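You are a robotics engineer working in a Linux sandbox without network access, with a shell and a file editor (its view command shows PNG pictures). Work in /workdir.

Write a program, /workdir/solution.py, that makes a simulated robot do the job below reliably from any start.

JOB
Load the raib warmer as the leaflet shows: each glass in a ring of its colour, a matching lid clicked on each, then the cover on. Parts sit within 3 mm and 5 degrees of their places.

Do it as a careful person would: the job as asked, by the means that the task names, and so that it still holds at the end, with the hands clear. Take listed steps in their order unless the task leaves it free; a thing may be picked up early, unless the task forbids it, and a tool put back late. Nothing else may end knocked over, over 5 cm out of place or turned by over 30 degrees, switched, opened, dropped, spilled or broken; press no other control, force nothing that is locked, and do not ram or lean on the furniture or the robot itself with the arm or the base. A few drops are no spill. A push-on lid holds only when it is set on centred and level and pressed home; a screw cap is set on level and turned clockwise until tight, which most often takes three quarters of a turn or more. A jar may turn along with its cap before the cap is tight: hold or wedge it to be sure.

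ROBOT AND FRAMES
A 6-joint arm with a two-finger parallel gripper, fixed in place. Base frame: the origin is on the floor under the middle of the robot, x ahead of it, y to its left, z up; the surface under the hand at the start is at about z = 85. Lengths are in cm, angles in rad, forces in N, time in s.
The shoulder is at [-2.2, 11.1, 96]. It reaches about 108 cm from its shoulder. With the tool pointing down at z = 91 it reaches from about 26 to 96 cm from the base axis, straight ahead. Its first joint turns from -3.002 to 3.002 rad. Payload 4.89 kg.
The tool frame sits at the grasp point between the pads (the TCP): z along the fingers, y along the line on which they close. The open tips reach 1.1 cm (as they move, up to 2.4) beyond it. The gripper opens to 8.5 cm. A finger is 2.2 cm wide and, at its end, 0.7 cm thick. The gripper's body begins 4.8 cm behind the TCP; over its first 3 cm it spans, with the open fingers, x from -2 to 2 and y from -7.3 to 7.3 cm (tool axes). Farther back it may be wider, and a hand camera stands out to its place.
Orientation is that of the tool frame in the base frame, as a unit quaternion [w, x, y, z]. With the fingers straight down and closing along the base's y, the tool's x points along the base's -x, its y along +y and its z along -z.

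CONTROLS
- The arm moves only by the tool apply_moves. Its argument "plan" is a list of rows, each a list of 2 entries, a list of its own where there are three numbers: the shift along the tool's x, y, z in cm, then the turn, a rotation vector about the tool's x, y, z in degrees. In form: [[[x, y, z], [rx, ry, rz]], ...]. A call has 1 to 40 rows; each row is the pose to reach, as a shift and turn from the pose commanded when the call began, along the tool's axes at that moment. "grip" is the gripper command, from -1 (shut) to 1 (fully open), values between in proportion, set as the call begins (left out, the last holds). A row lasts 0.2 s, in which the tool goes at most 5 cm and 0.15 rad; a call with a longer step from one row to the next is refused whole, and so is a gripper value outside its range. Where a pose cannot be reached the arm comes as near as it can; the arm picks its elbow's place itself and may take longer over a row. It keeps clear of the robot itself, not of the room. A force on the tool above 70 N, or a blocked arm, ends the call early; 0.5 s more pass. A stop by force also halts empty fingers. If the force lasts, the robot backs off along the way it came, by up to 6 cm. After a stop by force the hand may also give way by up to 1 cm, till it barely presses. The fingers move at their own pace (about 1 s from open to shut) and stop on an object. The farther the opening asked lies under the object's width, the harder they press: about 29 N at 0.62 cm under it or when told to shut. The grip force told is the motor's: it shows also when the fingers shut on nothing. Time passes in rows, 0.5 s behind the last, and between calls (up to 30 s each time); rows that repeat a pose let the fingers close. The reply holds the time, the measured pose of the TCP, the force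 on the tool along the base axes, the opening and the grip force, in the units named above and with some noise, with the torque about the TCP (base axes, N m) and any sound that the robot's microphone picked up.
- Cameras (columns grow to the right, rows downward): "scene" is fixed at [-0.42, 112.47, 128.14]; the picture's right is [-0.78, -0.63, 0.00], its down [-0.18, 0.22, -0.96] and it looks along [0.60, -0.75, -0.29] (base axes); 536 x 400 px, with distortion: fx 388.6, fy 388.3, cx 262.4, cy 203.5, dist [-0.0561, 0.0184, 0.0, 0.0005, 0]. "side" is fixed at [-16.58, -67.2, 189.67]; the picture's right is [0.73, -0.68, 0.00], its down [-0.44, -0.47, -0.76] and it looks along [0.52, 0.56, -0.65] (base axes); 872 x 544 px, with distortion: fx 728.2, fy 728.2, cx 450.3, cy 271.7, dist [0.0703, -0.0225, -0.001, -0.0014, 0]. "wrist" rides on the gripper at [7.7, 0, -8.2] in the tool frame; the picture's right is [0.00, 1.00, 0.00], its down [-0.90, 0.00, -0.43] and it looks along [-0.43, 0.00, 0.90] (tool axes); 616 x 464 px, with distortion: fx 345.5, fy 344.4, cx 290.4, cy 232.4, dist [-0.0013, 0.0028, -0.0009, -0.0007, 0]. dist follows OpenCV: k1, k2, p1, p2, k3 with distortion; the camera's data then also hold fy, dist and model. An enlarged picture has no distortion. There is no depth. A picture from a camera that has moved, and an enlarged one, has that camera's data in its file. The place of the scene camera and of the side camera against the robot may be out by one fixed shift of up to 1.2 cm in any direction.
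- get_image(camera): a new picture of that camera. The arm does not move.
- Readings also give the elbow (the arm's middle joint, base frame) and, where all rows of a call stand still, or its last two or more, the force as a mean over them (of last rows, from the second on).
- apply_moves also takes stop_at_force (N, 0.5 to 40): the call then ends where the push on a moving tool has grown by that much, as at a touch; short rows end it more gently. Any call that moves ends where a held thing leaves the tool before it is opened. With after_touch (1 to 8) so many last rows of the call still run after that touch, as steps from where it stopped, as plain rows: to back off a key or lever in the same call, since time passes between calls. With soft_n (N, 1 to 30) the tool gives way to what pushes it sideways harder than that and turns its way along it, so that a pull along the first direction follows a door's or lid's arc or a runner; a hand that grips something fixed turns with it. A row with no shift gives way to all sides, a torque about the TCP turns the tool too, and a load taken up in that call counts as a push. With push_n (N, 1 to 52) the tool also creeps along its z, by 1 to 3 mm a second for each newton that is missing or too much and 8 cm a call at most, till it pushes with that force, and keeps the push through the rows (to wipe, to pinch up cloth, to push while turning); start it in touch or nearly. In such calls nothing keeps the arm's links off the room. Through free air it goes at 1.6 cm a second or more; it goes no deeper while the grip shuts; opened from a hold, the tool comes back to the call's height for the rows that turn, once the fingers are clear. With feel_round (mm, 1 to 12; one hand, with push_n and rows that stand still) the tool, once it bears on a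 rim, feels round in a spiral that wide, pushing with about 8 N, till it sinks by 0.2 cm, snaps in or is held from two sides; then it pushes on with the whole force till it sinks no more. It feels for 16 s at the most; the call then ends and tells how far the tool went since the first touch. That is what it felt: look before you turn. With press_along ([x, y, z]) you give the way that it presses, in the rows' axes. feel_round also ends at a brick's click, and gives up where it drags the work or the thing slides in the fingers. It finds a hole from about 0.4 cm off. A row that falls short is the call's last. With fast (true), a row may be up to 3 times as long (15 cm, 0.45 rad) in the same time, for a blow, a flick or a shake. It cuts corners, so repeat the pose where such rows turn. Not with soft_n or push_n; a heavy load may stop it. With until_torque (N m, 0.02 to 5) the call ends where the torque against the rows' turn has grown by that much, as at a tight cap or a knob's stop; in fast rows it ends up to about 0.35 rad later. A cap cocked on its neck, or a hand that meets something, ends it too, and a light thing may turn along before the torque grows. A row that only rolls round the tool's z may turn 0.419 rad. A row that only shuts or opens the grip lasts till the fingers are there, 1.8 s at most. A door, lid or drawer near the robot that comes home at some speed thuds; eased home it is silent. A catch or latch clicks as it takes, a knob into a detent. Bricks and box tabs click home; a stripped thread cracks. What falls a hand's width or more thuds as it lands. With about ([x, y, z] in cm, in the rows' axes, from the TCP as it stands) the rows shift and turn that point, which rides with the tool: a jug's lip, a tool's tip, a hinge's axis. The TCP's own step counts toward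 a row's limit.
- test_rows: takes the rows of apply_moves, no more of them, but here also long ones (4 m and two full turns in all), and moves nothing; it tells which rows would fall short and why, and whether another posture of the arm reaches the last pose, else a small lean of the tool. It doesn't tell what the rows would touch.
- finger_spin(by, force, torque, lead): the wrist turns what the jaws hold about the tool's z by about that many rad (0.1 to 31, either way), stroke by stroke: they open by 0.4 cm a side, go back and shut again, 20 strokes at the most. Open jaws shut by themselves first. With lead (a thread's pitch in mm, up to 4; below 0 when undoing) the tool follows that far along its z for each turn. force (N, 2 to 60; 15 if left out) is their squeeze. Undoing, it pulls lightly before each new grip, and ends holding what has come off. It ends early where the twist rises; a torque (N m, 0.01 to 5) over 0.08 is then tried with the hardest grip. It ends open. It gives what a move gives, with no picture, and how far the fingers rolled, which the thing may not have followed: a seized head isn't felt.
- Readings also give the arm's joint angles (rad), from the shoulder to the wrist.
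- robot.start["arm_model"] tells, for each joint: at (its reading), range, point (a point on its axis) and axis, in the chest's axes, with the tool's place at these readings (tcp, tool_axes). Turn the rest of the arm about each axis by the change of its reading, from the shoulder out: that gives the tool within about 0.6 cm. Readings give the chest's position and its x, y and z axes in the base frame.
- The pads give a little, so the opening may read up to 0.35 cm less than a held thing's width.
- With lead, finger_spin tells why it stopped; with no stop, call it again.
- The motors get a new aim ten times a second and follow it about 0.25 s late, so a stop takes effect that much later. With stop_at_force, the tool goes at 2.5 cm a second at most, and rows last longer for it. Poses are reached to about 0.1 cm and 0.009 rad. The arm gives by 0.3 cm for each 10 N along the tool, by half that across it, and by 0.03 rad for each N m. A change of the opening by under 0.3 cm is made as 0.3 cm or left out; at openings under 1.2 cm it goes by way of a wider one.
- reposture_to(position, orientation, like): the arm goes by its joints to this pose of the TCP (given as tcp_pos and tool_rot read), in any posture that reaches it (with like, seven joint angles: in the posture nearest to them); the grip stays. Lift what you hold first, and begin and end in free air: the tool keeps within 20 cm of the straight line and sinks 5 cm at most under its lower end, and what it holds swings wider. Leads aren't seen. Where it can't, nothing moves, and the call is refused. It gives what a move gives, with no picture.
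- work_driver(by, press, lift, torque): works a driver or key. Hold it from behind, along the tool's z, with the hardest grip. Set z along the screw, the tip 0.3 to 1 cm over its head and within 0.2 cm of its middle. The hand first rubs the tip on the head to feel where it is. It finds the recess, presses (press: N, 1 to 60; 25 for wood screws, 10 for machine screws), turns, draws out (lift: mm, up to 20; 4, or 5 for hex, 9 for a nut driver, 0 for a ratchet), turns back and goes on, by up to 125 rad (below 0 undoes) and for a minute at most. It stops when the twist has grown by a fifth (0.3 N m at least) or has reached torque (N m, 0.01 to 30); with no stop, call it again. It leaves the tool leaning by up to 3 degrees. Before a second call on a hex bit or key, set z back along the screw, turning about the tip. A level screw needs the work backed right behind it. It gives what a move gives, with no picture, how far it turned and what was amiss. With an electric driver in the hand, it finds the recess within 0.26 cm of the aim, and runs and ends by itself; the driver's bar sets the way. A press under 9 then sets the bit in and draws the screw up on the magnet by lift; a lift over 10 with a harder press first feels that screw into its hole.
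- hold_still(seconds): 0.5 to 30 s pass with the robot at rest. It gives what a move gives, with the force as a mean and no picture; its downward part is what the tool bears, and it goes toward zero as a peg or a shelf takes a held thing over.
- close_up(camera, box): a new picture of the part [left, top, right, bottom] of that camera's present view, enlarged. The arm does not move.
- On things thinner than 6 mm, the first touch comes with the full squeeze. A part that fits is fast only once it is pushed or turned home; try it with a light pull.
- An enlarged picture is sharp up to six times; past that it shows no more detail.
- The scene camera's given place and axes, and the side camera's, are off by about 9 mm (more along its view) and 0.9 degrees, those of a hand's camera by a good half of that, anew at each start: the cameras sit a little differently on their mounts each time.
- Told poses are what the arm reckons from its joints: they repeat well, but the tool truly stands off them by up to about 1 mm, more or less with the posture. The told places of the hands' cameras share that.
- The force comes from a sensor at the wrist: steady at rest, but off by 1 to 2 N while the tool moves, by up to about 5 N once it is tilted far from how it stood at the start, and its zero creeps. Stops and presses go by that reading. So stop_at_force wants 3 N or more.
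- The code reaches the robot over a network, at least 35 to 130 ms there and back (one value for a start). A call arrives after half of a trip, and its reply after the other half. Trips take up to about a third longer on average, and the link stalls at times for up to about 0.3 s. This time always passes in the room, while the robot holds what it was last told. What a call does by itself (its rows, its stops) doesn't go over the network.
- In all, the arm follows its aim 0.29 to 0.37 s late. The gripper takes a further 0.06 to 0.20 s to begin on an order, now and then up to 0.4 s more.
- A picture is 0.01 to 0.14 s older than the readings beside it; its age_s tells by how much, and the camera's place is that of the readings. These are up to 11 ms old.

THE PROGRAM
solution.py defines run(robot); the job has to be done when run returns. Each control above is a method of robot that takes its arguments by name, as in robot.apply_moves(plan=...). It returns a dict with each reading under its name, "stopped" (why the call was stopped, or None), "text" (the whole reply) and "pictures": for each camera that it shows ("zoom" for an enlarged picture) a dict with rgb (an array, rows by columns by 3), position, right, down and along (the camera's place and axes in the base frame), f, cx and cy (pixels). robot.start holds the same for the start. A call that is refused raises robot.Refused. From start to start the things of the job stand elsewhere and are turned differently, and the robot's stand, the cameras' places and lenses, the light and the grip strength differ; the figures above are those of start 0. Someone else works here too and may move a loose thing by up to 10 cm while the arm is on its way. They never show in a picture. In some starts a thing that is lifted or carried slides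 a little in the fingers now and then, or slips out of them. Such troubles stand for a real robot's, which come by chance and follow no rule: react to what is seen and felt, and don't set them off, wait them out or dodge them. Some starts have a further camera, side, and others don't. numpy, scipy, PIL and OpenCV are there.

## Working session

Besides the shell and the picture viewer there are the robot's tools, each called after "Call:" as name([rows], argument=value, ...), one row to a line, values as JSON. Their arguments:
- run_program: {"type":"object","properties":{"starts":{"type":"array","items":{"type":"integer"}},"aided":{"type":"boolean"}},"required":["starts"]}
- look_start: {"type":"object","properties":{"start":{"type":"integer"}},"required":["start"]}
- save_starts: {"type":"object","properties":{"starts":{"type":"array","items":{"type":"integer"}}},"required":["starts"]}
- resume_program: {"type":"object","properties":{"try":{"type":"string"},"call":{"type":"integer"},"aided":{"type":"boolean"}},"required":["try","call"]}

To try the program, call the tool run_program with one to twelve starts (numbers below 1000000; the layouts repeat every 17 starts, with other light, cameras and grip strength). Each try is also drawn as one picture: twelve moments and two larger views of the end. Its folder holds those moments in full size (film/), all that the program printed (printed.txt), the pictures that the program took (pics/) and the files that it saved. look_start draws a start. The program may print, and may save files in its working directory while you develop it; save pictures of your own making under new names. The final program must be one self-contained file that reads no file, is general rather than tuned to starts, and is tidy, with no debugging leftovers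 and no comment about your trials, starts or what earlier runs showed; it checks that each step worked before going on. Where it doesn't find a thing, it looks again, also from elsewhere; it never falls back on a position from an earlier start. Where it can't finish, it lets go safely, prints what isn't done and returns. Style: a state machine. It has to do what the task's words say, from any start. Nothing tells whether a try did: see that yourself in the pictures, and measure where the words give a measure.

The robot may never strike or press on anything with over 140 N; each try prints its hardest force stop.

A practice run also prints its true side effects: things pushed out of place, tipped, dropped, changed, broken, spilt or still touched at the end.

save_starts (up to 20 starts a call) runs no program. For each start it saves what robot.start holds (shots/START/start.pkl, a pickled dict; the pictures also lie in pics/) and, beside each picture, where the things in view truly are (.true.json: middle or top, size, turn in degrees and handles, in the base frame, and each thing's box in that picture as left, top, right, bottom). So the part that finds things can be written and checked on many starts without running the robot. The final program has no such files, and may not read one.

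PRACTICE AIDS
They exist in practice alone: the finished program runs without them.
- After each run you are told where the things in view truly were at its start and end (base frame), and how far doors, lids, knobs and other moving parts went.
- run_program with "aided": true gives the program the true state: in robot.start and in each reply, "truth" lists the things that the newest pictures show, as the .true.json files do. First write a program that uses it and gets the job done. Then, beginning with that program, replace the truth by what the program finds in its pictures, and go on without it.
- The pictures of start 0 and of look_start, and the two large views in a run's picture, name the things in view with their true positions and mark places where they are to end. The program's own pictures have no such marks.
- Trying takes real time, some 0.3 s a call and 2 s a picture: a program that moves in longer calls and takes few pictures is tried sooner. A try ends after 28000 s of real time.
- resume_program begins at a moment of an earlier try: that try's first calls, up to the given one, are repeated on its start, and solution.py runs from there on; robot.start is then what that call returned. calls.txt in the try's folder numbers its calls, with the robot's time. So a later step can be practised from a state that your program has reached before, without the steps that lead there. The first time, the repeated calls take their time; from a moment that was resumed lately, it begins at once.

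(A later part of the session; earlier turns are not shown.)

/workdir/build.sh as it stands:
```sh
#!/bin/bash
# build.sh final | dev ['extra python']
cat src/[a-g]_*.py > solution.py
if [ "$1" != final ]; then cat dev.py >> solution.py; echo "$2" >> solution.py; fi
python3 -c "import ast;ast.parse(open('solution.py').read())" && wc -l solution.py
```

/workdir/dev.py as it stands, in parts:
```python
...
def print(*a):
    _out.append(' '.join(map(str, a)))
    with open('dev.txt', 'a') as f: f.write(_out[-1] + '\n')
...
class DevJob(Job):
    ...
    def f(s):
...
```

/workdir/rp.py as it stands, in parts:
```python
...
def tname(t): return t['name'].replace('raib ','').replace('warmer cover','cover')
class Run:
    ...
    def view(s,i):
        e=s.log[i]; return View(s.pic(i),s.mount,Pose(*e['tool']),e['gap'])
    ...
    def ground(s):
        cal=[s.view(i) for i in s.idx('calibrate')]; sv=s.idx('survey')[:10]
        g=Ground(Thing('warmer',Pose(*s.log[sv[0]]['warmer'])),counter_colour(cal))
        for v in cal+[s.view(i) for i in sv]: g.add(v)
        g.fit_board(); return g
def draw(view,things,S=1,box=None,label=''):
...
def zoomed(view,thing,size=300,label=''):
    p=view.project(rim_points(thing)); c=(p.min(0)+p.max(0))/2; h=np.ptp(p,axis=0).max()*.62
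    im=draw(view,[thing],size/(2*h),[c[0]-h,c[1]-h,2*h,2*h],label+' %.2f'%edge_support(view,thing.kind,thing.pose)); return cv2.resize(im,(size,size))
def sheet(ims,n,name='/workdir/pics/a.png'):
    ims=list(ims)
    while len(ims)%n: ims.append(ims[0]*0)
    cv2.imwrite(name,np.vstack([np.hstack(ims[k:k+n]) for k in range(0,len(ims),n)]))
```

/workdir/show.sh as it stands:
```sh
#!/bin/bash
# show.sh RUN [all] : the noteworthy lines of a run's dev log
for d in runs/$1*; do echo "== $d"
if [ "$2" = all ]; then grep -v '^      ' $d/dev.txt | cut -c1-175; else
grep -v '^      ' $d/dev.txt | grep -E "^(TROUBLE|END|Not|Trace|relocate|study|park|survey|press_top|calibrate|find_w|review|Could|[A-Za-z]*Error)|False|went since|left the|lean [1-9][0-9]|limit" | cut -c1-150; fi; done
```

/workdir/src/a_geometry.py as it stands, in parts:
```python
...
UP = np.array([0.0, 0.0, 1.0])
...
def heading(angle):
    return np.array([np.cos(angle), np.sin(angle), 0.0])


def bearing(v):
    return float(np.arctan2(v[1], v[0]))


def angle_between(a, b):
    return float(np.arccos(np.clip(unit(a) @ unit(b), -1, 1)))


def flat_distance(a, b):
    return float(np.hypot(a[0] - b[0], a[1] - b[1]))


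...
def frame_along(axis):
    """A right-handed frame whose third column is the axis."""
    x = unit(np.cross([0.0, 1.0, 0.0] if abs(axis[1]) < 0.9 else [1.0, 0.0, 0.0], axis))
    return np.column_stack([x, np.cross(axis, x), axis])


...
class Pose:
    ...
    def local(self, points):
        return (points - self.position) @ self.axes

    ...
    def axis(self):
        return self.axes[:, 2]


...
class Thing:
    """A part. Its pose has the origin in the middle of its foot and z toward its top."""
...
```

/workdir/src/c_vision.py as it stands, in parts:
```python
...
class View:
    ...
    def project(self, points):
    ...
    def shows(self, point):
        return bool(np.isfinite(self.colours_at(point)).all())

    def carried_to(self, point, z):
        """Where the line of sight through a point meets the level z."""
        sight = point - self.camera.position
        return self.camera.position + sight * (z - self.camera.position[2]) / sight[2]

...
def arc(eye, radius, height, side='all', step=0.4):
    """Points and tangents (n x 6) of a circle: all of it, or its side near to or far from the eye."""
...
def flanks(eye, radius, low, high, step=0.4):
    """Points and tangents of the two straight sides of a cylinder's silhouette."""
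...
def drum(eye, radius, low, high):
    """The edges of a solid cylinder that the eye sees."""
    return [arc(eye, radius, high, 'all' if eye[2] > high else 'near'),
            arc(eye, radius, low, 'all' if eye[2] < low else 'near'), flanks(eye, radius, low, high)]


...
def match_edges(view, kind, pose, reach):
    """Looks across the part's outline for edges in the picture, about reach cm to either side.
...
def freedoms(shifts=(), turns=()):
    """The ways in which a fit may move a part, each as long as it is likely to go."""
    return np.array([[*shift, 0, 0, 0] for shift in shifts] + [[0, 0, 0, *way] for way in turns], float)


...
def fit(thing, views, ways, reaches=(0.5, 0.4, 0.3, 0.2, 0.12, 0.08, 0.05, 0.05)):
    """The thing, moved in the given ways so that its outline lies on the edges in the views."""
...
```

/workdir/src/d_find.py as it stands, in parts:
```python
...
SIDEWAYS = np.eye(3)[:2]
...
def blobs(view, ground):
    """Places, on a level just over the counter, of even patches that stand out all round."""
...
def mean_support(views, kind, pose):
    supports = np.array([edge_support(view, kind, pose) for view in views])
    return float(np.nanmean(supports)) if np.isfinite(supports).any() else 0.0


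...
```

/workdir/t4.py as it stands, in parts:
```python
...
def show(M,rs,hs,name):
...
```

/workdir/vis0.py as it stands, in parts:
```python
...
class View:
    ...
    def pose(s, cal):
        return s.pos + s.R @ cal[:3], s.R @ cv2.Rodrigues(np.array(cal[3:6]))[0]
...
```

Call:
run_program(starts=[101,104,108,111,116], aided=true)

```text
start 101: the program ran to its end; ended at 682 s after 350 calls; force stops 0; side effects: none; picture: runs/014_start101/film.png
truly, at the start (base frame, cm): raib warmer middle [59.2, 16.5, 88.5], turned -90.0 degrees; white raib glass middle [61.3, 0.1, 89.3], turned 1.0 degrees; pink raib glass middle [69.8, -0.1, 89.3], turned 39.0 degrees; green raib glass middle [67.4, -9.0, 89.3], turned -90.0 degrees; pink raib glass middle [58.2, -6.9, 89.3], turned 143.0 degrees; green raib glass middle [59.2, -17.0, 89.3], turned -90.0 degrees; pink raib glass middle [66.1, -17.5, 89.3], turned 153.0 degrees; green raib glass middle [69.8, -25.1, 89.3], turned 125.0 degrees; warmer cover middle [59.2, 42.0, 91.2], turned -90.0 degrees; white lid middle [50.9, 63.3, 86.8], turned -131.0 degrees; pink lid middle [67.4, 58.5, 86.8], turned -90.0 degrees; green lid middle [66.5, 70.0, 85.6], turned -117.0 degrees; pink lid middle [43.0, -11.6, 85.6], turned -63.0 degrees; green lid middle [47.5, -3.9, 86.8], turned 95.0 degrees; pink lid middle [54.7, -25.0, 86.8], turned -90.0 degrees; green lid middle [47.5, -22.0, 86.8], turned -179.0 degrees
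truly, at the end (base frame, cm): raib warmer middle [59.1, 16.6, 88.5], turned -89.0 degrees; white raib glass middle [59.2, 16.6, 92.5], turned 1.0 degrees; pink raib glass middle [59.3, 9.7, 92.5], turned 69.0 degrees; green raib glass middle [65.1, 13.3, 92.5], turned -70.0 degrees; pink raib glass middle [53.2, 20.1, 92.5], turned 148.0 degrees; green raib glass middle [53.1, 13.2, 92.5], turned -90.0 degrees; pink raib glass middle [65.1, 20.2, 92.5], turned 147.0 degrees; green raib glass middle [59.1, 23.5, 92.5], turned 90.0 degrees; warmer cover middle [59.2, 16.7, 94.4], turned -90.0 degrees; white lid middle [59.2, 16.6, 95.5], turned -132.0 degrees; pink lid middle [53.2, 20.1, 95.5], turned -92.0 degrees; green lid middle [53.1, 13.2, 95.5], turned -140.0 degrees; pink lid middle [65.1, 20.2, 95.5], turned -63.0 degrees; green lid middle [65.1, 13.3, 95.5], turned 43.0 degrees; pink lid middle [59.3, 9.7, 95.5], turned -75.0 degrees; green lid middle [59.1, 23.5, 95.5], turned 46.0 degrees
END done 15 calls 350 clock 681.8 troubles 1

start 104: the program ran to its end; ended at 984 s after 394 calls; force stops 0; side effects: none; picture: runs/014_start104/film.png
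truly, at the start (base frame, cm): raib warmer middle [73.5, 15.9, 88.5], turned 4.0 degrees; white raib glass middle [69.2, -1.0, 89.3], turned -90.0 degrees; pink raib glass middle [77.4, -2.2, 89.3], turned -134.0 degrees; green raib glass middle [77.4, -9.0, 89.3], turned -90.0 degrees; pink raib glass middle [69.2, -9.0, 89.3], turned -90.0 degrees; green raib glass middle [69.5, -15.5, 89.3], turned -175.0 degrees; pink raib glass middle [77.4, -17.0, 89.3], turned -90.0 degrees; green raib glass middle [87.4, -24.7, 87.3], turned -92.0 degrees; warmer cover middle [69.2, 42.0, 91.2], turned -90.0 degrees; white lid middle [61.0, 58.5, 86.8], turned -90.0 degrees; pink lid middle [77.4, 58.5, 86.8], turned -90.0 degrees; green lid middle [68.3, 64.0, 86.7], turned -58.0 degrees; pink lid middle [58.1, -24.9, 86.8], turned 126.0 degrees; green lid middle [61.0, -1.0, 86.8], turned -90.0 degrees; pink lid middle [67.1, -25.8, 86.8], turned 147.0 degrees; green lid middle [58.6, -11.6, 86.8], turned -45.0 degrees
truly, at the end (base frame, cm): raib warmer middle [73.5, 15.9, 88.5], turned 4.0 degrees; white raib glass middle [73.5, 15.9, 92.5], turned -89.0 degrees; pink raib glass middle [69.7, 21.8, 92.5], turned -134.0 degrees; green raib glass middle [76.6, 22.1, 92.5], turned -80.0 degrees; pink raib glass middle [80.4, 16.3, 92.5], turned -50.0 degrees; green raib glass middle [66.6, 15.5, 92.5], turned -180.0 degrees; pink raib glass middle [70.3, 9.7, 92.5], turned -90.0 degrees; green raib glass middle [40.3, 21.2, 87.3], turned 160.0 degrees; warmer cover middle [69.2, 42.0, 91.2], turned -90.0 degrees; white lid middle [61.0, 58.5, 86.8], turned -90.0 degrees; pink lid middle [77.4, 58.5, 86.8], turned -90.0 degrees; green lid middle [68.3, 64.0, 86.7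], turned -58.0 degrees; pink lid middle [58.1, -24.9, 86.8], turned 126.0 degrees; green lid middle [61.0, -1.0, 86.8], turned -90.0 degrees; pink lid middle [67.1, -25.8, 86.8], turned 147.0 degrees; green lid middle [58.6, -11.6, 86.8], turned -45.0 degrees
END done 6 calls 394 clock 984.2 troubles 8

start 108: the program ran to its end; ended at 1244 s after 494 calls; force stops 0; side effects: raib glass is still touched; picture: runs/014_start108/film.png
truly, at the start (base frame, cm): raib warmer middle [69.2, 26.5, 88.5], turned -90.0 degrees; white raib glass middle [66.6, 8.0, 89.3], turned 67.0 degrees; pink raib glass middle [77.4, 9.0, 89.3], turned -90.0 degrees; green raib glass middle [68.3, 0.0, 89.3], turned 2.0 degrees; pink raib glass middle [51.3, -18.9, 87.3], turned -91.0 degrees; green raib glass middle [87.5, -15.7, 87.3], turned 91.0 degrees; pink raib glass middle [77.4, -7.0, 89.3], turned -90.0 degrees; green raib glass middle [76.0, 1.3, 89.3], turned 71.0 degrees; warmer cover middle [69.2, 52.0, 91.2], turned -90.0 degrees; white lid middle [61.3, 74.9, 86.4], turned -77.0 degrees; pink lid middle [77.4, 68.5, 86.8], turned -90.0 degrees; green lid middle [68.9, 72.3, 86.8], turned -124.0 degrees; pink lid middle [46.8, -8.1, 85.6], turned -179.0 degrees; green lid middle [57.7, 9.0, 86.8], turned -165.0 degrees; pink lid middle [64.7, -18.2, 86.8], turned -33.0 degrees; green lid middle [60.0, -8.5, 86.8], turned 0.0 degrees
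truly, at the end (base frame, cm): raib warmer middle [69.2, 26.5, 88.5], turned -90.0 degrees; white raib glass middle [69.2, 26.5, 92.5], turned 67.0 degrees; pink raib glass middle [63.2, 30.0, 92.5], turned -90.0 degrees; green raib glass middle [69.2, 33.5, 92.5], turned 32.0 degrees; pink raib glass middle [75.1, 30.0, 92.5], turned -128.0 degrees; green raib glass middle [44.3, 18.8, 101.1], turned 180.0 degrees; pink raib glass middle [69.2, 19.6, 92.5], turned -60.0 degrees; green raib glass middle [63.1, 23.1, 92.5], turned 101.0 degrees; warmer cover middle [69.2, 52.0, 91.2], turned -90.0 degrees; white lid middle [61.3, 74.9, 86.4], turned -77.0 degrees; pink lid middle [77.4, 68.5, 86.8], turned -90.0 degrees; green lid middle [68.9, 72.3, 86.8], turned -124.0 degrees; pink lid middle [46.8, -8.1, 85.6], turned -179.0 degrees; green lid middle [57.7, 9.0, 86.8], turned -165.0 degrees; pink lid middle [64.7, -18.2, 86.8], turned -33.0 degrees; green lid middle [60.0, -8.5, 86.8], turned 0.0 degrees
END done 6 calls 494 clock 1244.1 troubles 15

start 111: the program ran to its end; ended at 894 s after 488 calls; force stops 0; side effects: none; picture: runs/014_start111/film.png
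truly, at the start (base frame, cm): raib warmer middle [57.6, 27.7, 88.5], turned -2.0 degrees; white raib glass middle [64.2, 9.0, 89.3], turned -90.0 degrees; pink raib glass middle [71.1, 9.4, 89.3], turned 114.0 degrees; green raib glass middle [75.0, -0.1, 89.3], turned -93.0 degrees; pink raib glass middle [64.2, 1.0, 89.3], turned -90.0 degrees; green raib glass middle [64.2, -7.0, 89.3], turned -90.0 degrees; pink raib glass middle [74.0, -11.6, 89.3], turned -141.0 degrees; green raib glass middle [66.6, -13.8, 89.3], turned -110.0 degrees; warmer cover middle [64.2, 52.0, 91.2], turned -90.0 degrees; white lid middle [61.6, 68.2, 86.8], turned 8.0 degrees; pink lid middle [72.4, 68.5, 86.8], turned -90.0 degrees; green lid middle [68.7, 80.6, 85.6], turned -84.0 degrees; pink lid middle [51.9, -15.7, 86.8], turned -21.0 degrees; green lid middle [55.0, 2.8, 86.8], turned -102.0 degrees; pink lid middle [59.7, -15.0, 86.8], turned -90.0 degrees; green lid middle [40.8, -1.3, 85.6], turned 165.0 degrees
truly, at the end (base frame, cm): raib warmer middle [57.6, 27.7, 88.5], turned -2.0 degrees; white raib glass middle [57.5, 27.8, 92.5], turned -91.0 degrees; pink raib glass middle [53.9, 21.8, 92.5], turned 114.0 degrees; green raib glass middle [60.8, 21.7, 92.5], turned 22.0 degrees; pink raib glass middle [54.4, 33.8, 92.5], turned -120.0 degrees; green raib glass middle [50.7, 28.0, 92.5], turned -80.0 degrees; pink raib glass middle [64.4, 27.6, 92.5], turned -143.0 degrees; green raib glass middle [61.2, 33.7, 92.5], turned -106.0 degrees; warmer cover middle [64.2, 52.0, 91.2], turned -90.0 degrees; white lid middle [57.5, 27.8, 95.5], turned 8.0 degrees; pink lid middle [54.4, 33.8, 95.5], turned -93.0 degrees; green lid middle [72.9, 83.3, 85.6], turned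 -80.0 degrees; pink lid middle [64.4, 27.6, 95.5], turned -23.0 degrees; green lid middle [55.0, 2.8, 86.8], turned -102.0 degrees; pink lid middle [53.9, 21.8, 95.5], turned -91.0 degrees; green lid middle [61.2, 33.7, 95.5], turned -147.0 degrees
END done 12 calls 488 clock 893.6 troubles 8

start 116: the program ran to its end; ended at 686 s after 299 calls; force stops 0; side effects: none; picture: runs/014_start116/film.png
truly, at the start (base frame, cm): raib warmer middle [74.2, 11.5, 88.5], turned -90.0 degrees; white raib glass middle [74.2, -6.0, 89.3], turned -90.0 degrees; pink raib glass middle [85.9, -6.3, 89.3], turned -49.0 degrees; green raib glass middle [82.4, -14.0, 89.3], turned -90.0 degrees; pink raib glass middle [56.6, -33.2, 87.3], turned 90.0 degrees; green raib glass middle [78.1, -24.4, 89.3], turned 176.0 degrees; pink raib glass middle [91.7, -25.9, 87.3], turned -94.0 degrees; green raib glass middle [74.9, -14.0, 89.3], turned -131.0 degrees; warmer cover middle [74.2, 37.0, 91.2], turned -90.0 degrees; white lid middle [66.0, 53.5, 86.8], turned -90.0 degrees; pink lid middle [72.5, 68.2, 85.6], turned 3.0 degrees; green lid middle [81.1, 53.2, 86.8], turned -156.0 degrees; pink lid middle [56.9, -13.5, 85.6], turned 84.0 degrees; green lid middle [67.3, -7.1, 86.8], turned 11.0 degrees; pink lid middle [71.2, -32.4, 86.8], turned 106.0 degrees; green lid middle [62.6, -26.1, 86.8], turned 78.0 degrees
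truly, at the end (base frame, cm): raib warmer middle [74.2, 11.5, 88.5], turned -90.0 degrees; white raib glass middle [74.2, 11.6, 92.5], turned -90.0 degrees; pink raib glass middle [68.2, 15.1, 92.5], turned -49.0 degrees; green raib glass middle [82.4, -14.0, 89.3], turned -90.0 degrees; pink raib glass middle [56.6, -33.2, 87.3], turned 90.0 degrees; green raib glass middle [78.1, -24.4, 89.3], turned 176.0 degrees; pink raib glass middle [49.0, 3.9, 87.3], turned 90.0 degrees; green raib glass middle [74.9, -14.0, 89.3], turned -131.0 degrees; warmer cover middle [74.2, 37.0, 91.2], turned -90.0 degrees; white lid middle [66.0, 53.5, 86.8], turned -90.0 degrees; pink lid middle [72.5, 68.2, 85.6], turned 3.0 degrees; green lid middle [81.1, 53.2, 86.8], turned -156.0 degrees; pink lid middle [56.9, -13.5, 85.6], turned 84.0 degrees; green lid middle [67.3, -7.1, 86.8], turned 11.0 degrees; pink lid middle [71.2, -32.4, 86.8], turned 106.0 degrees; green lid middle [62.6, -26.1, 86.8], turned 78.0 degrees
END done 2 calls 299 clock 685.8 troubles 8
```

```bash
cd /workdir; ./show.sh 014
```

```text
== runs/014_start101
find_warmer [0] 0.1s 
calibrate [2] 1.2s [-0.06 -0.11  0.69] [-0.34 -0.3   0.34] s0.85 err [0.05 0.07 0.05] tilt 0/0
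survey [16] 6.9s 
grip [72] 0.4s gap 4.57 lean 15 pitch 15 roll -13
   ~ 101 [65.14 20.24 94.64] F [2.9, -8.6, 2.8] gap 4.57 ['the tool went since the first touch: [-0.27, 0.21, -0.06]']
grip [108] 0.3s gap 4.54 lean 15 pitch 15 roll -35
   ~ 121 [59.03 23.42 95.27] F [0.3, -0.1, 0.0] gap 4.54 ['the tool went since the first touch: [-0.11, 0.03, -0.66]', 'stopped in row 2: it sank and 
TROUBLE in set_in call 121 it bears on the rim
   ~ 127 [58.9  23.47 95.09] F [1.7, 1.0, 3.1] gap 4.54 ['the tool went since the first touch: [-0.27, 0.02, -0.18]']
grip [151] 0.3s gap 4.61 lean 15 pitch 15 roll -1
study [166] 0.4s white lid [50.96 63.39 86.78] err [ 0.06  0.09 -0.02] tilt 1/0
study [253] 0.5s green lid [ 47.55 -21.93  86.76] err [ 0.05  0.07 -0.04] tilt 1/0
grip [286] 0.2s gap 5.0 lean 10 pitch 10 roll -9
study [304] 0.4s green lid [47.56 -3.83 86.79] err [ 0.06  0.07 -0.01] tilt 1/0
END done 15 calls 350 clock 681.8
== runs/014_start104
find_warmer [0] 0.1s 
calibrate [2] 1.1s [-0.17  0.11  0.61] [-0.26  0.06 -0.01] s0.81 err [0.1  0.1  0.14] tilt 0/0
survey [16] 28.9s 
grip [55] 0.4s gap 4.55 lean 10 pitch 10 roll 19
grip [72] 0.3s gap 4.59 lean 10 pitch 10 roll -25
grip [107] 0.3s gap 4.59 lean 10 pitch 10 roll -19
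study [140] 0.5s green glass [ 87.57 -24.67  87.25] err [ 0.17  0.03 -0.05] tilt 89/90
grip [153] 0.1s gap 4.48 lean 16 pitch 105 roll -24
park [159] 0.4s tilt 90 lean 15
relocate [168] 1.8s 
survey [175] 29.0s 
TROUBLE in choose call 195 it was not found
survey [197] 30.4s 
study [218] 0.4s green glass [66.5  17.12 97.44] err [-0.1   1.62  4.94] tilt 88/0
relocate [226] 11.6s 
survey [234] 25.4s 
TROUBLE in choose call 255 it was not found
survey [257] 39.7s 
TROUBLE in choose call 278 it was not found
survey [280] 28.3s 
TROUBLE in choose call 301 it was not found
survey [303] 30.2s 
TROUBLE in choose call 324 it was not found
survey [326] 34.3s 
TROUBLE in choose call 347 it was not found
survey [349] 36.4s 
TROUBLE in choose call 370 it was not found
survey [372] 31.1s 
TROUBLE in choose call 393 it was not found
Not done: the green glass is not in its place.
Not done: the white lid is not in its place.
Not done: the pink lid is not in its place.
Not done: the pink lid is not in its place.
Not done: the pink lid is not in its place.
Not done: the green lid is not in its place.
Not done: the green lid is not in its place.
Not done: the green lid is not in its place.
Not done: the cover is not in its place.
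END done 6 calls 394 clock 984.2
== runs/014_start108
find_warmer [0] 0.1s 
calibrate [2] 1.1s [-0.33 -0.8  -0.47] [-0.17 -0.3   0.45] s0.77 err [-0.04  0.05  0.07] tilt 0/0
survey [16] 46.9s 
survey [36] 35.1s 
grip [76] 0.3s gap 4.6 lean 10 pitch 10 roll -4
grip [93] 0.3s gap 4.6 lean 10 pitch 10 roll -17
TROUBLE in choose call 108 it was not found
survey [110] 34.1s 
TROUBLE in choose call 131 it was not found
survey [133] 36.2s 
TROUBLE in choose call 154 it was not found
survey [156] 38.4s 
TROUBLE in choose call 177 it was not found
survey [179] 32.4s 
TROUBLE in choose call 200 it was not found
survey [202] 42.8s 
study [223] 0.4s pink glass [62.93 30.24 99.09] err [-0.27  0.24  6.59] tilt 2/0
relocate [231] 12.1s 
survey [239] 33.7s 
TROUBLE in choose call 259 it was not found
survey [261] 38.4s 
study [282] 0.4s pink glass [ 51.3  -19.    86.94] err [ 0.   -0.1  -0.36] tilt 91/90
grip [293] 0.1s gap 4.52 lean 41 pitch 50 roll -47
park [299] 0.2s tilt 0 lean 51
study [358] 0.5s green glass [ 87.51 -15.66  87.11] err [ 0.01  0.04 -0.19] tilt 88/90
grip [371] 0.1s gap 4.52 lean 39 pitch 50 roll -22
park [377] 0.3s tilt 0 lean 49
relocate [388] 3.4s 
survey [395] 35.0s 
study [416] 0.4s green glass [62.34 29.96 99.63] no truth
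relocate [424] 10.8s 
survey [432] 35.0s 
TROUBLE in choose call 452 it was not found
survey [454] 37.6s 
study [475] 0.6s green glass [44.33 18.83 88.17] no truth
TROUBLE in park call 491 there is no room to set it down
TROUBLE in park call 492 there is no room to set it down
TROUBLE in park call 493 there is no room to set it down
TROUBLE in park call 494 there is no room to set it down
TROUBLE in park call 494 there is no room to set it down
TROUBLE in park call 494 it cannot be taken so that it fits its place
TROUBLE in park call 494 it cannot be taken so that it fits its place
TROUBLE in park call 494 there is no room to set it down
Could not get clear: there is no room to set it down
Not done: the green glass is not in its place.
Not done: the white lid is not in its place.
Not done: the pink lid is not in its place.
Not done: the pink lid is not in its place.
Not done: the pink lid is not in its place.
Not done: the green lid is not in its place.
Not done: the green lid is not in its place.
Not done: the green lid is not in its place.
Not done: the cover is not in its place.
END done 6 calls 494 clock 1244.1
== runs/014_start111
find_warmer [0] 0.1s 
calibrate [2] 1.2s [ 0.39  0.01 -0.62] [-0.   -0.16 -0.08] s0.83 err [-0.06  0.03  0.02] tilt 0/0
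survey [16] 10.8s 
survey [36] 27.0s 
study [91] 0.6s pink glass [71.06  9.43 89.32] err [-0.04  0.03  0.02] tilt 0/0
grip [118] 0.4s gap 4.55 lean 15 pitch 15 roll -22
grip [169] 0.3s gap 4.59 lean 15 pitch 15 roll -12
grip [209] 0.3s gap 5.0 lean 15 pitch 15 roll 157
press_top [223] 0.1s 
study [251] 0.3s pink lid [ 52.09 -15.18  85.8 ] err [ 0.29  0.52 -0.9 ] tilt 23/29
relocate [258] 0.4s 
study [266] 0.3s pink lid [ 51.82 -15.67  86.66] err [ 0.02  0.03 -0.04] tilt 29/29
grip [276] 0.1s gap 5.0 lean 24 pitch 5 roll -60
   there False s0.34 moved [0. 0. 0.] err [-4.28 -2.73  0.07] tilt 0/0
relocate [319] 0.4s 
TROUBLE in approach call 326 the hand has no room to take it
survey [328] 1.8s 
TROUBLE in approach call 349 the hand has no room to take it
survey [351] 1.9s 
TROUBLE in approach call 372 the hand has no room to take it
survey [374] 1.9s 
TROUBLE in approach call 395 the hand has no room to take it
survey [397] 1.7s 
TROUBLE in approach call 418 the hand has no room to take it
survey [420] 1.7s 
TROUBLE in approach call 441 the hand has no room to take it
survey [443] 1.6s 
TROUBLE in approach call 464 the hand has no room to take it
survey [466] 1.7s 
TROUBLE in approach call 487 the hand has no room to take it
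Not done: the green lid is not in its place.
Not done: the green lid is not in its place.
Not done: the cover is not in its place.
END done 12 calls 488 clock 893.6
== runs/014_start116
find_warmer [0] 0.1s 
calibrate [2] 1.1s [0.05 0.07 0.23] [-0.38  0.15  0.07] s0.82 err [-0.11  0.01  0.08] tilt 0/0
survey [16] 47.2s 
survey [36] 32.4s 
grip [77] 0.3s gap 4.56 lean 15 pitch 15 roll -25
study [93] 0.4s pink glass [ 57.62 -33.22  86.93] err [ 1.02 -0.02 -0.37] tilt 92/90
relocate [102] 1.8s 
survey [110] 31.9s 
study [131] 0.4s pink glass [ 91.62 -25.99  87.21] err [-0.08 -0.09 -0.09] tilt 89/90
grip [144] 0.1s gap 4.52 lean 11 pitch 100 roll -22
park [150] 0.4s tilt 90 lean 9
relocate [159] 2.9s 
survey [166] 29.9s 
study [187] 0.4s pink glass [43.24  2.23 87.15] err [-0.16  0.03 -0.15] tilt 89/90
park [203] 0.3s tilt 90 lean 3
relocate [210] 4.0s 
study [217] 0.4s pink glass [48.92  3.68 87.15] err [-0.08 -0.02 -0.15] tilt 90/90
   ~ 233 [48.34  3.71 92.08] F [1.8, 0.2, 0.3] gap 2.69 ['stopped in row 2: the held thing left the tool; the commande']
TROUBLE in grip call 233 the arm was stopped (stopped in row 2: the held thing left the tool; the commanded pose is now the measured one)
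pink glass: the arm was stopped (stopped in row 2: the held thing left the tool; the commanded pose is now the measured one)
relocate [236] 2.9s 
study [243] 0.4s pink glass [48.51  3.69 87.21] err [-0.09 -0.01 -0.09] tilt 90/90
park [259] 0.3s tilt 90 lean 2
relocate [266] 3.9s 
study [273] 0.5s pink glass [48.88  3.97 87.16] err [-0.12 -0.03 -0.14] tilt 90/90
TROUBLE in park call 289 it cannot be taken so that it fits its place
TROUBLE in park call 290 it cannot be taken so that it fits its place
TROUBLE in park call 291 it cannot be taken so that it fits its place
TROUBLE in park call 291 it cannot be taken so that it fits its place
TROUBLE in park call 291 it cannot be taken so that it fits its place
TROUBLE in park call 291 it cannot be taken so that it fits its place
TROUBLE in park call 291 it cannot be taken so that it fits its place
park [291] 0.3s tilt 90 lean 2
Not done: the pink glass is not in its place.
Not done: the pink glass is not in its place.
Not done: the green glass is not in its place.
Not done: the green glass is not in its place.
Not done: the green glass is not in its place.
Not done: the white lid is not in its place.
Not done: the pink lid is not in its place.
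Not done: the pink lid is not in its place.
Not done: the pink lid is not in its place.
Not done: the green lid is not in its place.
Not done: the green lid is not in its place.
Not done: the green lid is not in its place.
Not done: the cover is not in its place.
END done 2 calls 299 clock 685.8
```

```bash
cd /workdir
cat > t19.py <<'E'
from rp import *
ims=[]
def truth_glass(x,dz=0.07):
    a=np.radians(x['yaw']); return x
for name in ('014_start104','014_start108','014_start116'):
    r=Run(name); g=r.ground(); seen={}
    for i,e in enumerate(r.log):
        for x in e['truth']:
            if 'glass' in x['name'] and x['tilt']>60 and e['state'] in('survey','relocate','study'):
                key=(tuple(np.round(x['centre'][:2],0)),e['state']); 
                if len(seen.get(key,[]))<(3 if e['state']=='survey' else 2):
                    v=r.view(i); c=np.array(x['centre']); p=v.project(c)
                    if not v.shows(c) or np.linalg.norm(v.camera.position-c)>50: continue
                    B=[(round(float(s),1)) for s,pl,col in blobs(v,g) if flat_distance(v.carried_to(pl,c[2]),c)<3.3]
                    seen.setdefault(key,[]).append(i); h=5.5*345/np.linalg.norm(v.camera.position-c)
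                    ims.append(cv2.resize(draw(v,[],160/(2*h),[p[0]-h,p[1]-h,2*h,2*h],'%s %s'%(e['state'][:3],B)),(160,160)))
print(len(ims),x); sheet(ims[:50],10)
E
python3 t19.py
```

```text
45 {'name': 'green lid', 'centre': [62.6, -26.1, 86.8], 'size': [5.0, 5.0, 1.3], 'yaw': 78.0, 'tilt': 0, 'foot_top_z': [86.2, 87.5]}
```

View /workdir/pics/a.png

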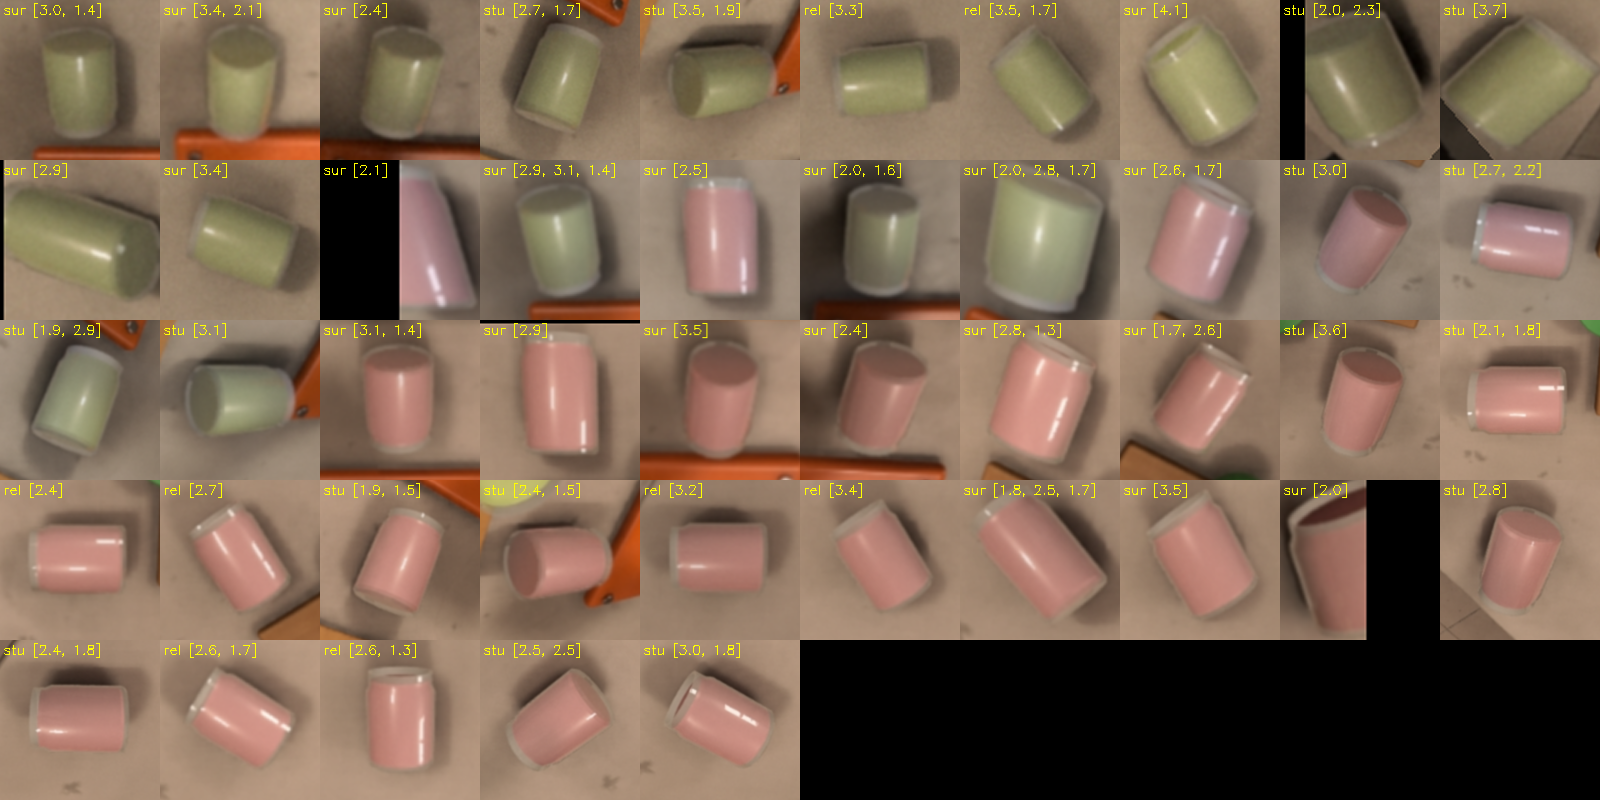

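```bash
cd /workdir && cat > ly.py <<'E'
from rp import *
import rp
def cases(names,states=('survey','relocate','study','approach','grip')):
    """lying glasses: (run, ground, name, centre, yaw, {state: [view idx]})"""
    for name in names:
        r=Run(name); g=r.ground(); C={}
        for i,e in enumerate(r.log):
            if e['hold'] is not None: continue
            for x in e['truth']:
                if 'glass' in x['name'] and 80<x['tilt']<100 and e['state'] in states:
                    C.setdefault((tname(x),tuple(x['centre']),x['yaw']),{}).setdefault(e['state'],[]).append(i)
        for (n,c,yaw),S in C.items(): yield r,g,n,np.array(c),yaw,S
def with_outline(f,fn):
    old=rp.outline; rp.outline=lambda k,e:(lambda R:np.column_stack([R,np.zeros(len(R))]))(np.vstack(f(e)))
    try: return fn()
    finally: rp.outline=old
E
cat > t20.py <<'E'
from ly import *
fill=lambda e:drum(e,2.1,0.2,5.0)[1:]+[arc(e,1.92,5.7,'near'),arc(e,2.08,6.2,'all' if e[2]>6.2 else 'near')]
EL=dict(fl=lambda e:[flanks(e,2.1,.3,5)],outer=lambda e:[flanks(e,2.28,.3,5)],botn=lambda e:[arc(e,2.1,.2,'near')],botf=lambda e:[arc(e,2.1,.2,'far')],topn=lambda e:[arc(e,1.92,5.7,'near')],topf=lambda e:[arc(e,1.92,5.7,'far')],lipn=lambda e:[arc(e,2.08,6.2,'near')],lipf=lambda e:[arc(e,2.08,6.2,'far')])
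print(' '*22,*[k.rjust(10) for k in EL]); ims=[]
for r,g,n,c,yaw,S in cases(['014_start104','014_start108','014_start116']):
    if 'study' not in S or len(S['study'])<3: continue
    V=[r.view(i) for i in S['study'][-3:]]
    if not all(v.shows(c) for v in V): continue
    def go():
        F=[fit(Thing('glass',Pose(c+UP*.07-3.1*heading(a),frame_along(heading(a)))),V,freedoms([*SIDEWAYS*.1,UP*.03],[UP*.5])) for a in np.arange(12)*np.pi/6]
        return sorted([(mean_support(V,'glass',f.pose),f) for f in F],key=lambda p:-p[0])
    F=with_outline(fill,go); s,f=F[0]; s2=[q for q,h in F if h.pose.axis@f.pose.axis<0][0]
    print(n,c,yaw,'axis %.0f'%np.degrees(bearing(f.pose.axis)),'s %.2f other way %.2f'%(s,s2),f.middle-c)
    for v in V:
        out=[]
        for k,e in EL.items():
            pts,gr,o,st=with_outline(e,lambda:match_edges(v,'glass',f.pose,0.08)) if len(np.vstack(e(f.pose.local(v.camera.position)))) else ([],[],[],np.zeros(0))
            ok=st>.06
            if ok.sum()<2: out.append('         -'); continue
            way=f.pose.axis if k not in('fl','outer') else (lambda l:(np.c_[l[:,:2],0*l[:,0]]/2.2)@f.pose.axes.T)(f.pose.local(pts))
            q=(gr*way).sum(1); out.append('%5.2f/%.2f'%(np.median((o/q)[ok]),np.median(st)))
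        print('   eye angle %3.0f      '%np.degrees(angle_between(v.camera.position-f.middle,f.pose.axis)),*out)
        ims.append(with_outline(fill,lambda:zoomed(v,f,200)))
sheet(ims[:27],9)
E
python3 t20.py | head -34
```

```text
                               fl      outer       botn       botf       topn       topf       lipn       lipf
green glass [ 87.4 -24.7  87.3] -92.0 axis 178 s 0.60 other way 0.56 [0.15 0.01 0.06]
   eye angle  77        0.06/0.17 -0.05/0.27 -0.17/0.35  0.10/0.03 -0.04/0.07  0.02/0.11 -0.01/0.14 -0.01/0.25
   eye angle  55       -0.02/0.13  0.05/0.46 -0.17/0.36  0.32/0.03 -0.11/0.15  0.24/0.16 -0.06/0.20 -0.01/0.14
   eye angle  51       -0.04/0.11  0.04/0.22 -0.14/0.32  0.19/0.05 -0.05/0.13 -0.11/0.03  0.02/0.22  0.06/0.38
pink glass [ 51.3 -18.9  87.3] -91.0 axis 178 s 0.56 other way 0.36 [-0.01 -0.06  0.07]
   eye angle 121       -0.04/0.12 -0.03/0.20 -0.00/0.20  0.08/0.22 -0.11/0.12  0.59/0.02 -0.22/0.07 -0.09/0.02
   eye angle  83        0.01/0.12  0.02/0.17 -0.02/0.13  0.12/0.03  0.01/0.09 -0.05/0.09  0.01/0.15 -0.02/0.20
   eye angle  76        0.02/0.54 -0.00/0.18 -0.14/0.23  0.24/0.01  0.01/0.10  0.04/0.12  0.05/0.20  0.02/0.26
green glass [ 87.5 -15.7  87.3] 91.0 axis -178 s 0.58 other way 0.52 [0.01 0.05 0.06]
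   eye angle  77        0.06/0.21 -0.08/0.48 -0.14/0.53  0.03/0.02 -0.01/0.08 -0.10/0.07  0.02/0.11  0.03/0.34
   eye angle  56       -0.00/0.12  0.07/0.45 -0.06/0.54  0.16/0.02 -0.02/0.06  0.12/0.03 -0.05/0.17  0.06/0.10
   eye angle  53       -0.01/0.16  0.03/0.37 -0.08/0.37 -0.07/0.03 -0.03/0.16  0.32/0.03  0.07/0.14  0.08/0.28
pink glass [ 91.7 -25.9  87.3] -94.0 axis 176 s 0.63 other way 0.56 [-0.07 -0.08  0.06]
   eye angle  76        0.07/0.24 -0.10/0.38 -0.11/0.21  0.03/0.01 -0.02/0.09 -0.09/0.05  0.02/0.09  0.02/0.37
   eye angle  53        0.02/0.27 -0.14/0.51 -0.02/0.51  0.29/0.03 -0.01/0.07  0.07/0.04 -0.01/0.23  0.10/0.14
   eye angle  52       -0.03/0.16  0.00/0.21 -0.05/0.37  0.31/0.02 -0.09/0.15  0.27/0.03  0.04/0.11  0.06/0.25
pink glass [43.4  2.2 87.3] 126.0 axis -145 s 0.57 other way 0.38 [-0.1  -0.02  0.05]
   eye angle 121       -0.01/0.17  0.03/0.18 -0.02/0.12  0.08/0.09 -0.12/0.12  0.25/0.02 -0.15/0.06  0.06/0.03
   eye angle  90       -0.01/0.09 -0.05/0.09  0.11/0.13 -0.04/0.08 -0.01/0.11  0.18/0.02  0.01/0.12 -0.03/0.08
   eye angle  71       -0.00/0.13  0.00/0.18 -0.14/0.09  0.11/0.01  0.02/0.08  0.03/0.22  0.06/0.29  0.02/0.34
pink glass [49.   3.7 87.3] 95.0 axis -176 s 0.53 other way 0.34 [-0.07 -0.01  0.06]
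   eye angle 111        0.03/0.08  0.04/0.27  0.08/0.11  0.12/0.10 -0.05/0.10  0.20/0.01 -0.09/0.13 -0.16/0.01
   eye angle  73       -0.02/0.09  0.06/0.19  0.01/0.09  0.25/0.02  0.06/0.12  0.04/0.17  0.03/0.14  0.03/0.26
   eye angle  88        0.08/0.23 -0.08/0.26  0.10/0.16 -0.06/0.02 -0.01/0.17  0.14/0.05 -0.02/0.27  0.01/0.09
pink glass [48.6  3.7 87.3] 91.0 axis -179 s 0.59 other way 0.44 [-0.09  0.    0.06]
   eye angle 109        0.01/0.10  0.02/0.32  0.05/0.13  0.13/0.06 -0.02/0.10 -0.22/0.01 -0.07/0.14 -0.15/0.01
   eye angle  71        0.04/0.09 -0.03/0.21 -0.03/0.11 -0.03/0.01  0.01/0.14  0.00/0.32  0.03/0.31  0.00/0.26
   eye angle  90        0.04/0.21  0.06/0.24  0.11/0.14 -0.06/0.02 -0.00/0.15 -0.08/0.03 -0.00/0.28 -0.03/0.13
pink glass [49.   4.  87.3] 90.0 axis -180 s 0.58 other way 0.44 [-0.12  0.03  0.06]
   eye angle 109       -0.02/0.12  0.01/0.31  0.02/0.13  0.11/0.09 -0.06/0.09          - -0.12/0.14 -0.17/0.01
   eye angle  71        0.09/0.10 -0.02/0.19 -0.15/0.07 -0.37/0.02  0.03/0.15  0.03/0.35  0.06/0.34  0.02/0.27
   eye angle  90        0.08/0.23 -0.10/0.24  0.06/0.14 -0.12/0.01 -0.02/0.15  0.10/0.03 -0.01/0.27 -0.02/0.13
```

View /workdir/pics/a.png

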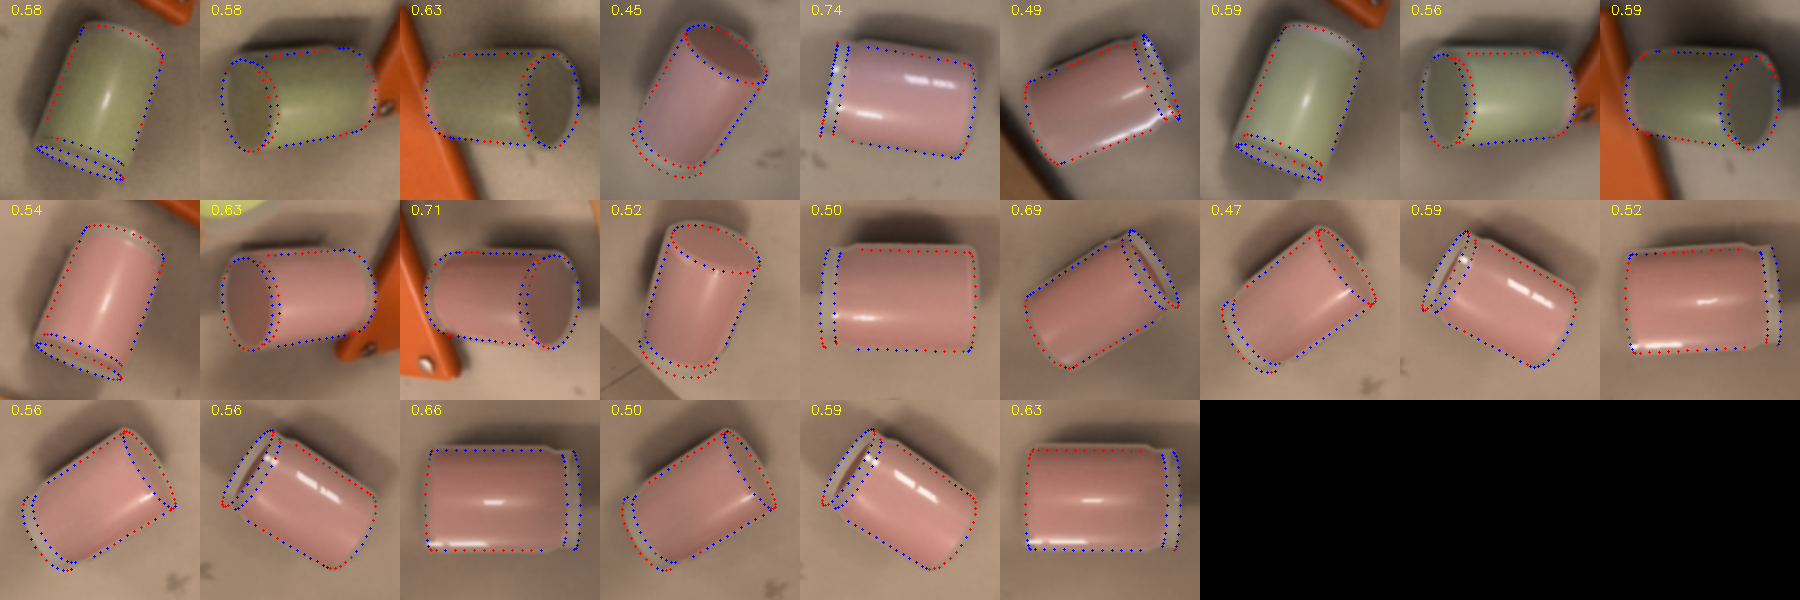

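```bash
cd /workdir && ls && wc -l src/*.py dev.py
```

```text
ba0.py
base.py
build.sh
cal.pkl
cal2.pkl
dev.py
ds.py
ed.py
ly.py
mont.py
o1.txt
o2.txt
pics
rp.py
runs
shots
show.sh
solution.py
src
start0
summ.py
summ2.py
t1.py
t10.py
t11.py
t12.py
t13.py
t14.py
t15.py
t16.py
t17.py
t18.py
t19.py
t2.py
t20.py
t3.py
t4.py
t5.py
t6.py
t7.py
t8.py
t9.py
vis0.py
x004.npy
x10.npy
  120 src/a_geometry.py
   32 src/b_hand.py
  275 src/c_vision.py
  284 src/d_find.py
  131 src/e_arm.py
  111 src/f_plan.py
  488 src/g_job.py
   99 dev.py
 1540 total
```

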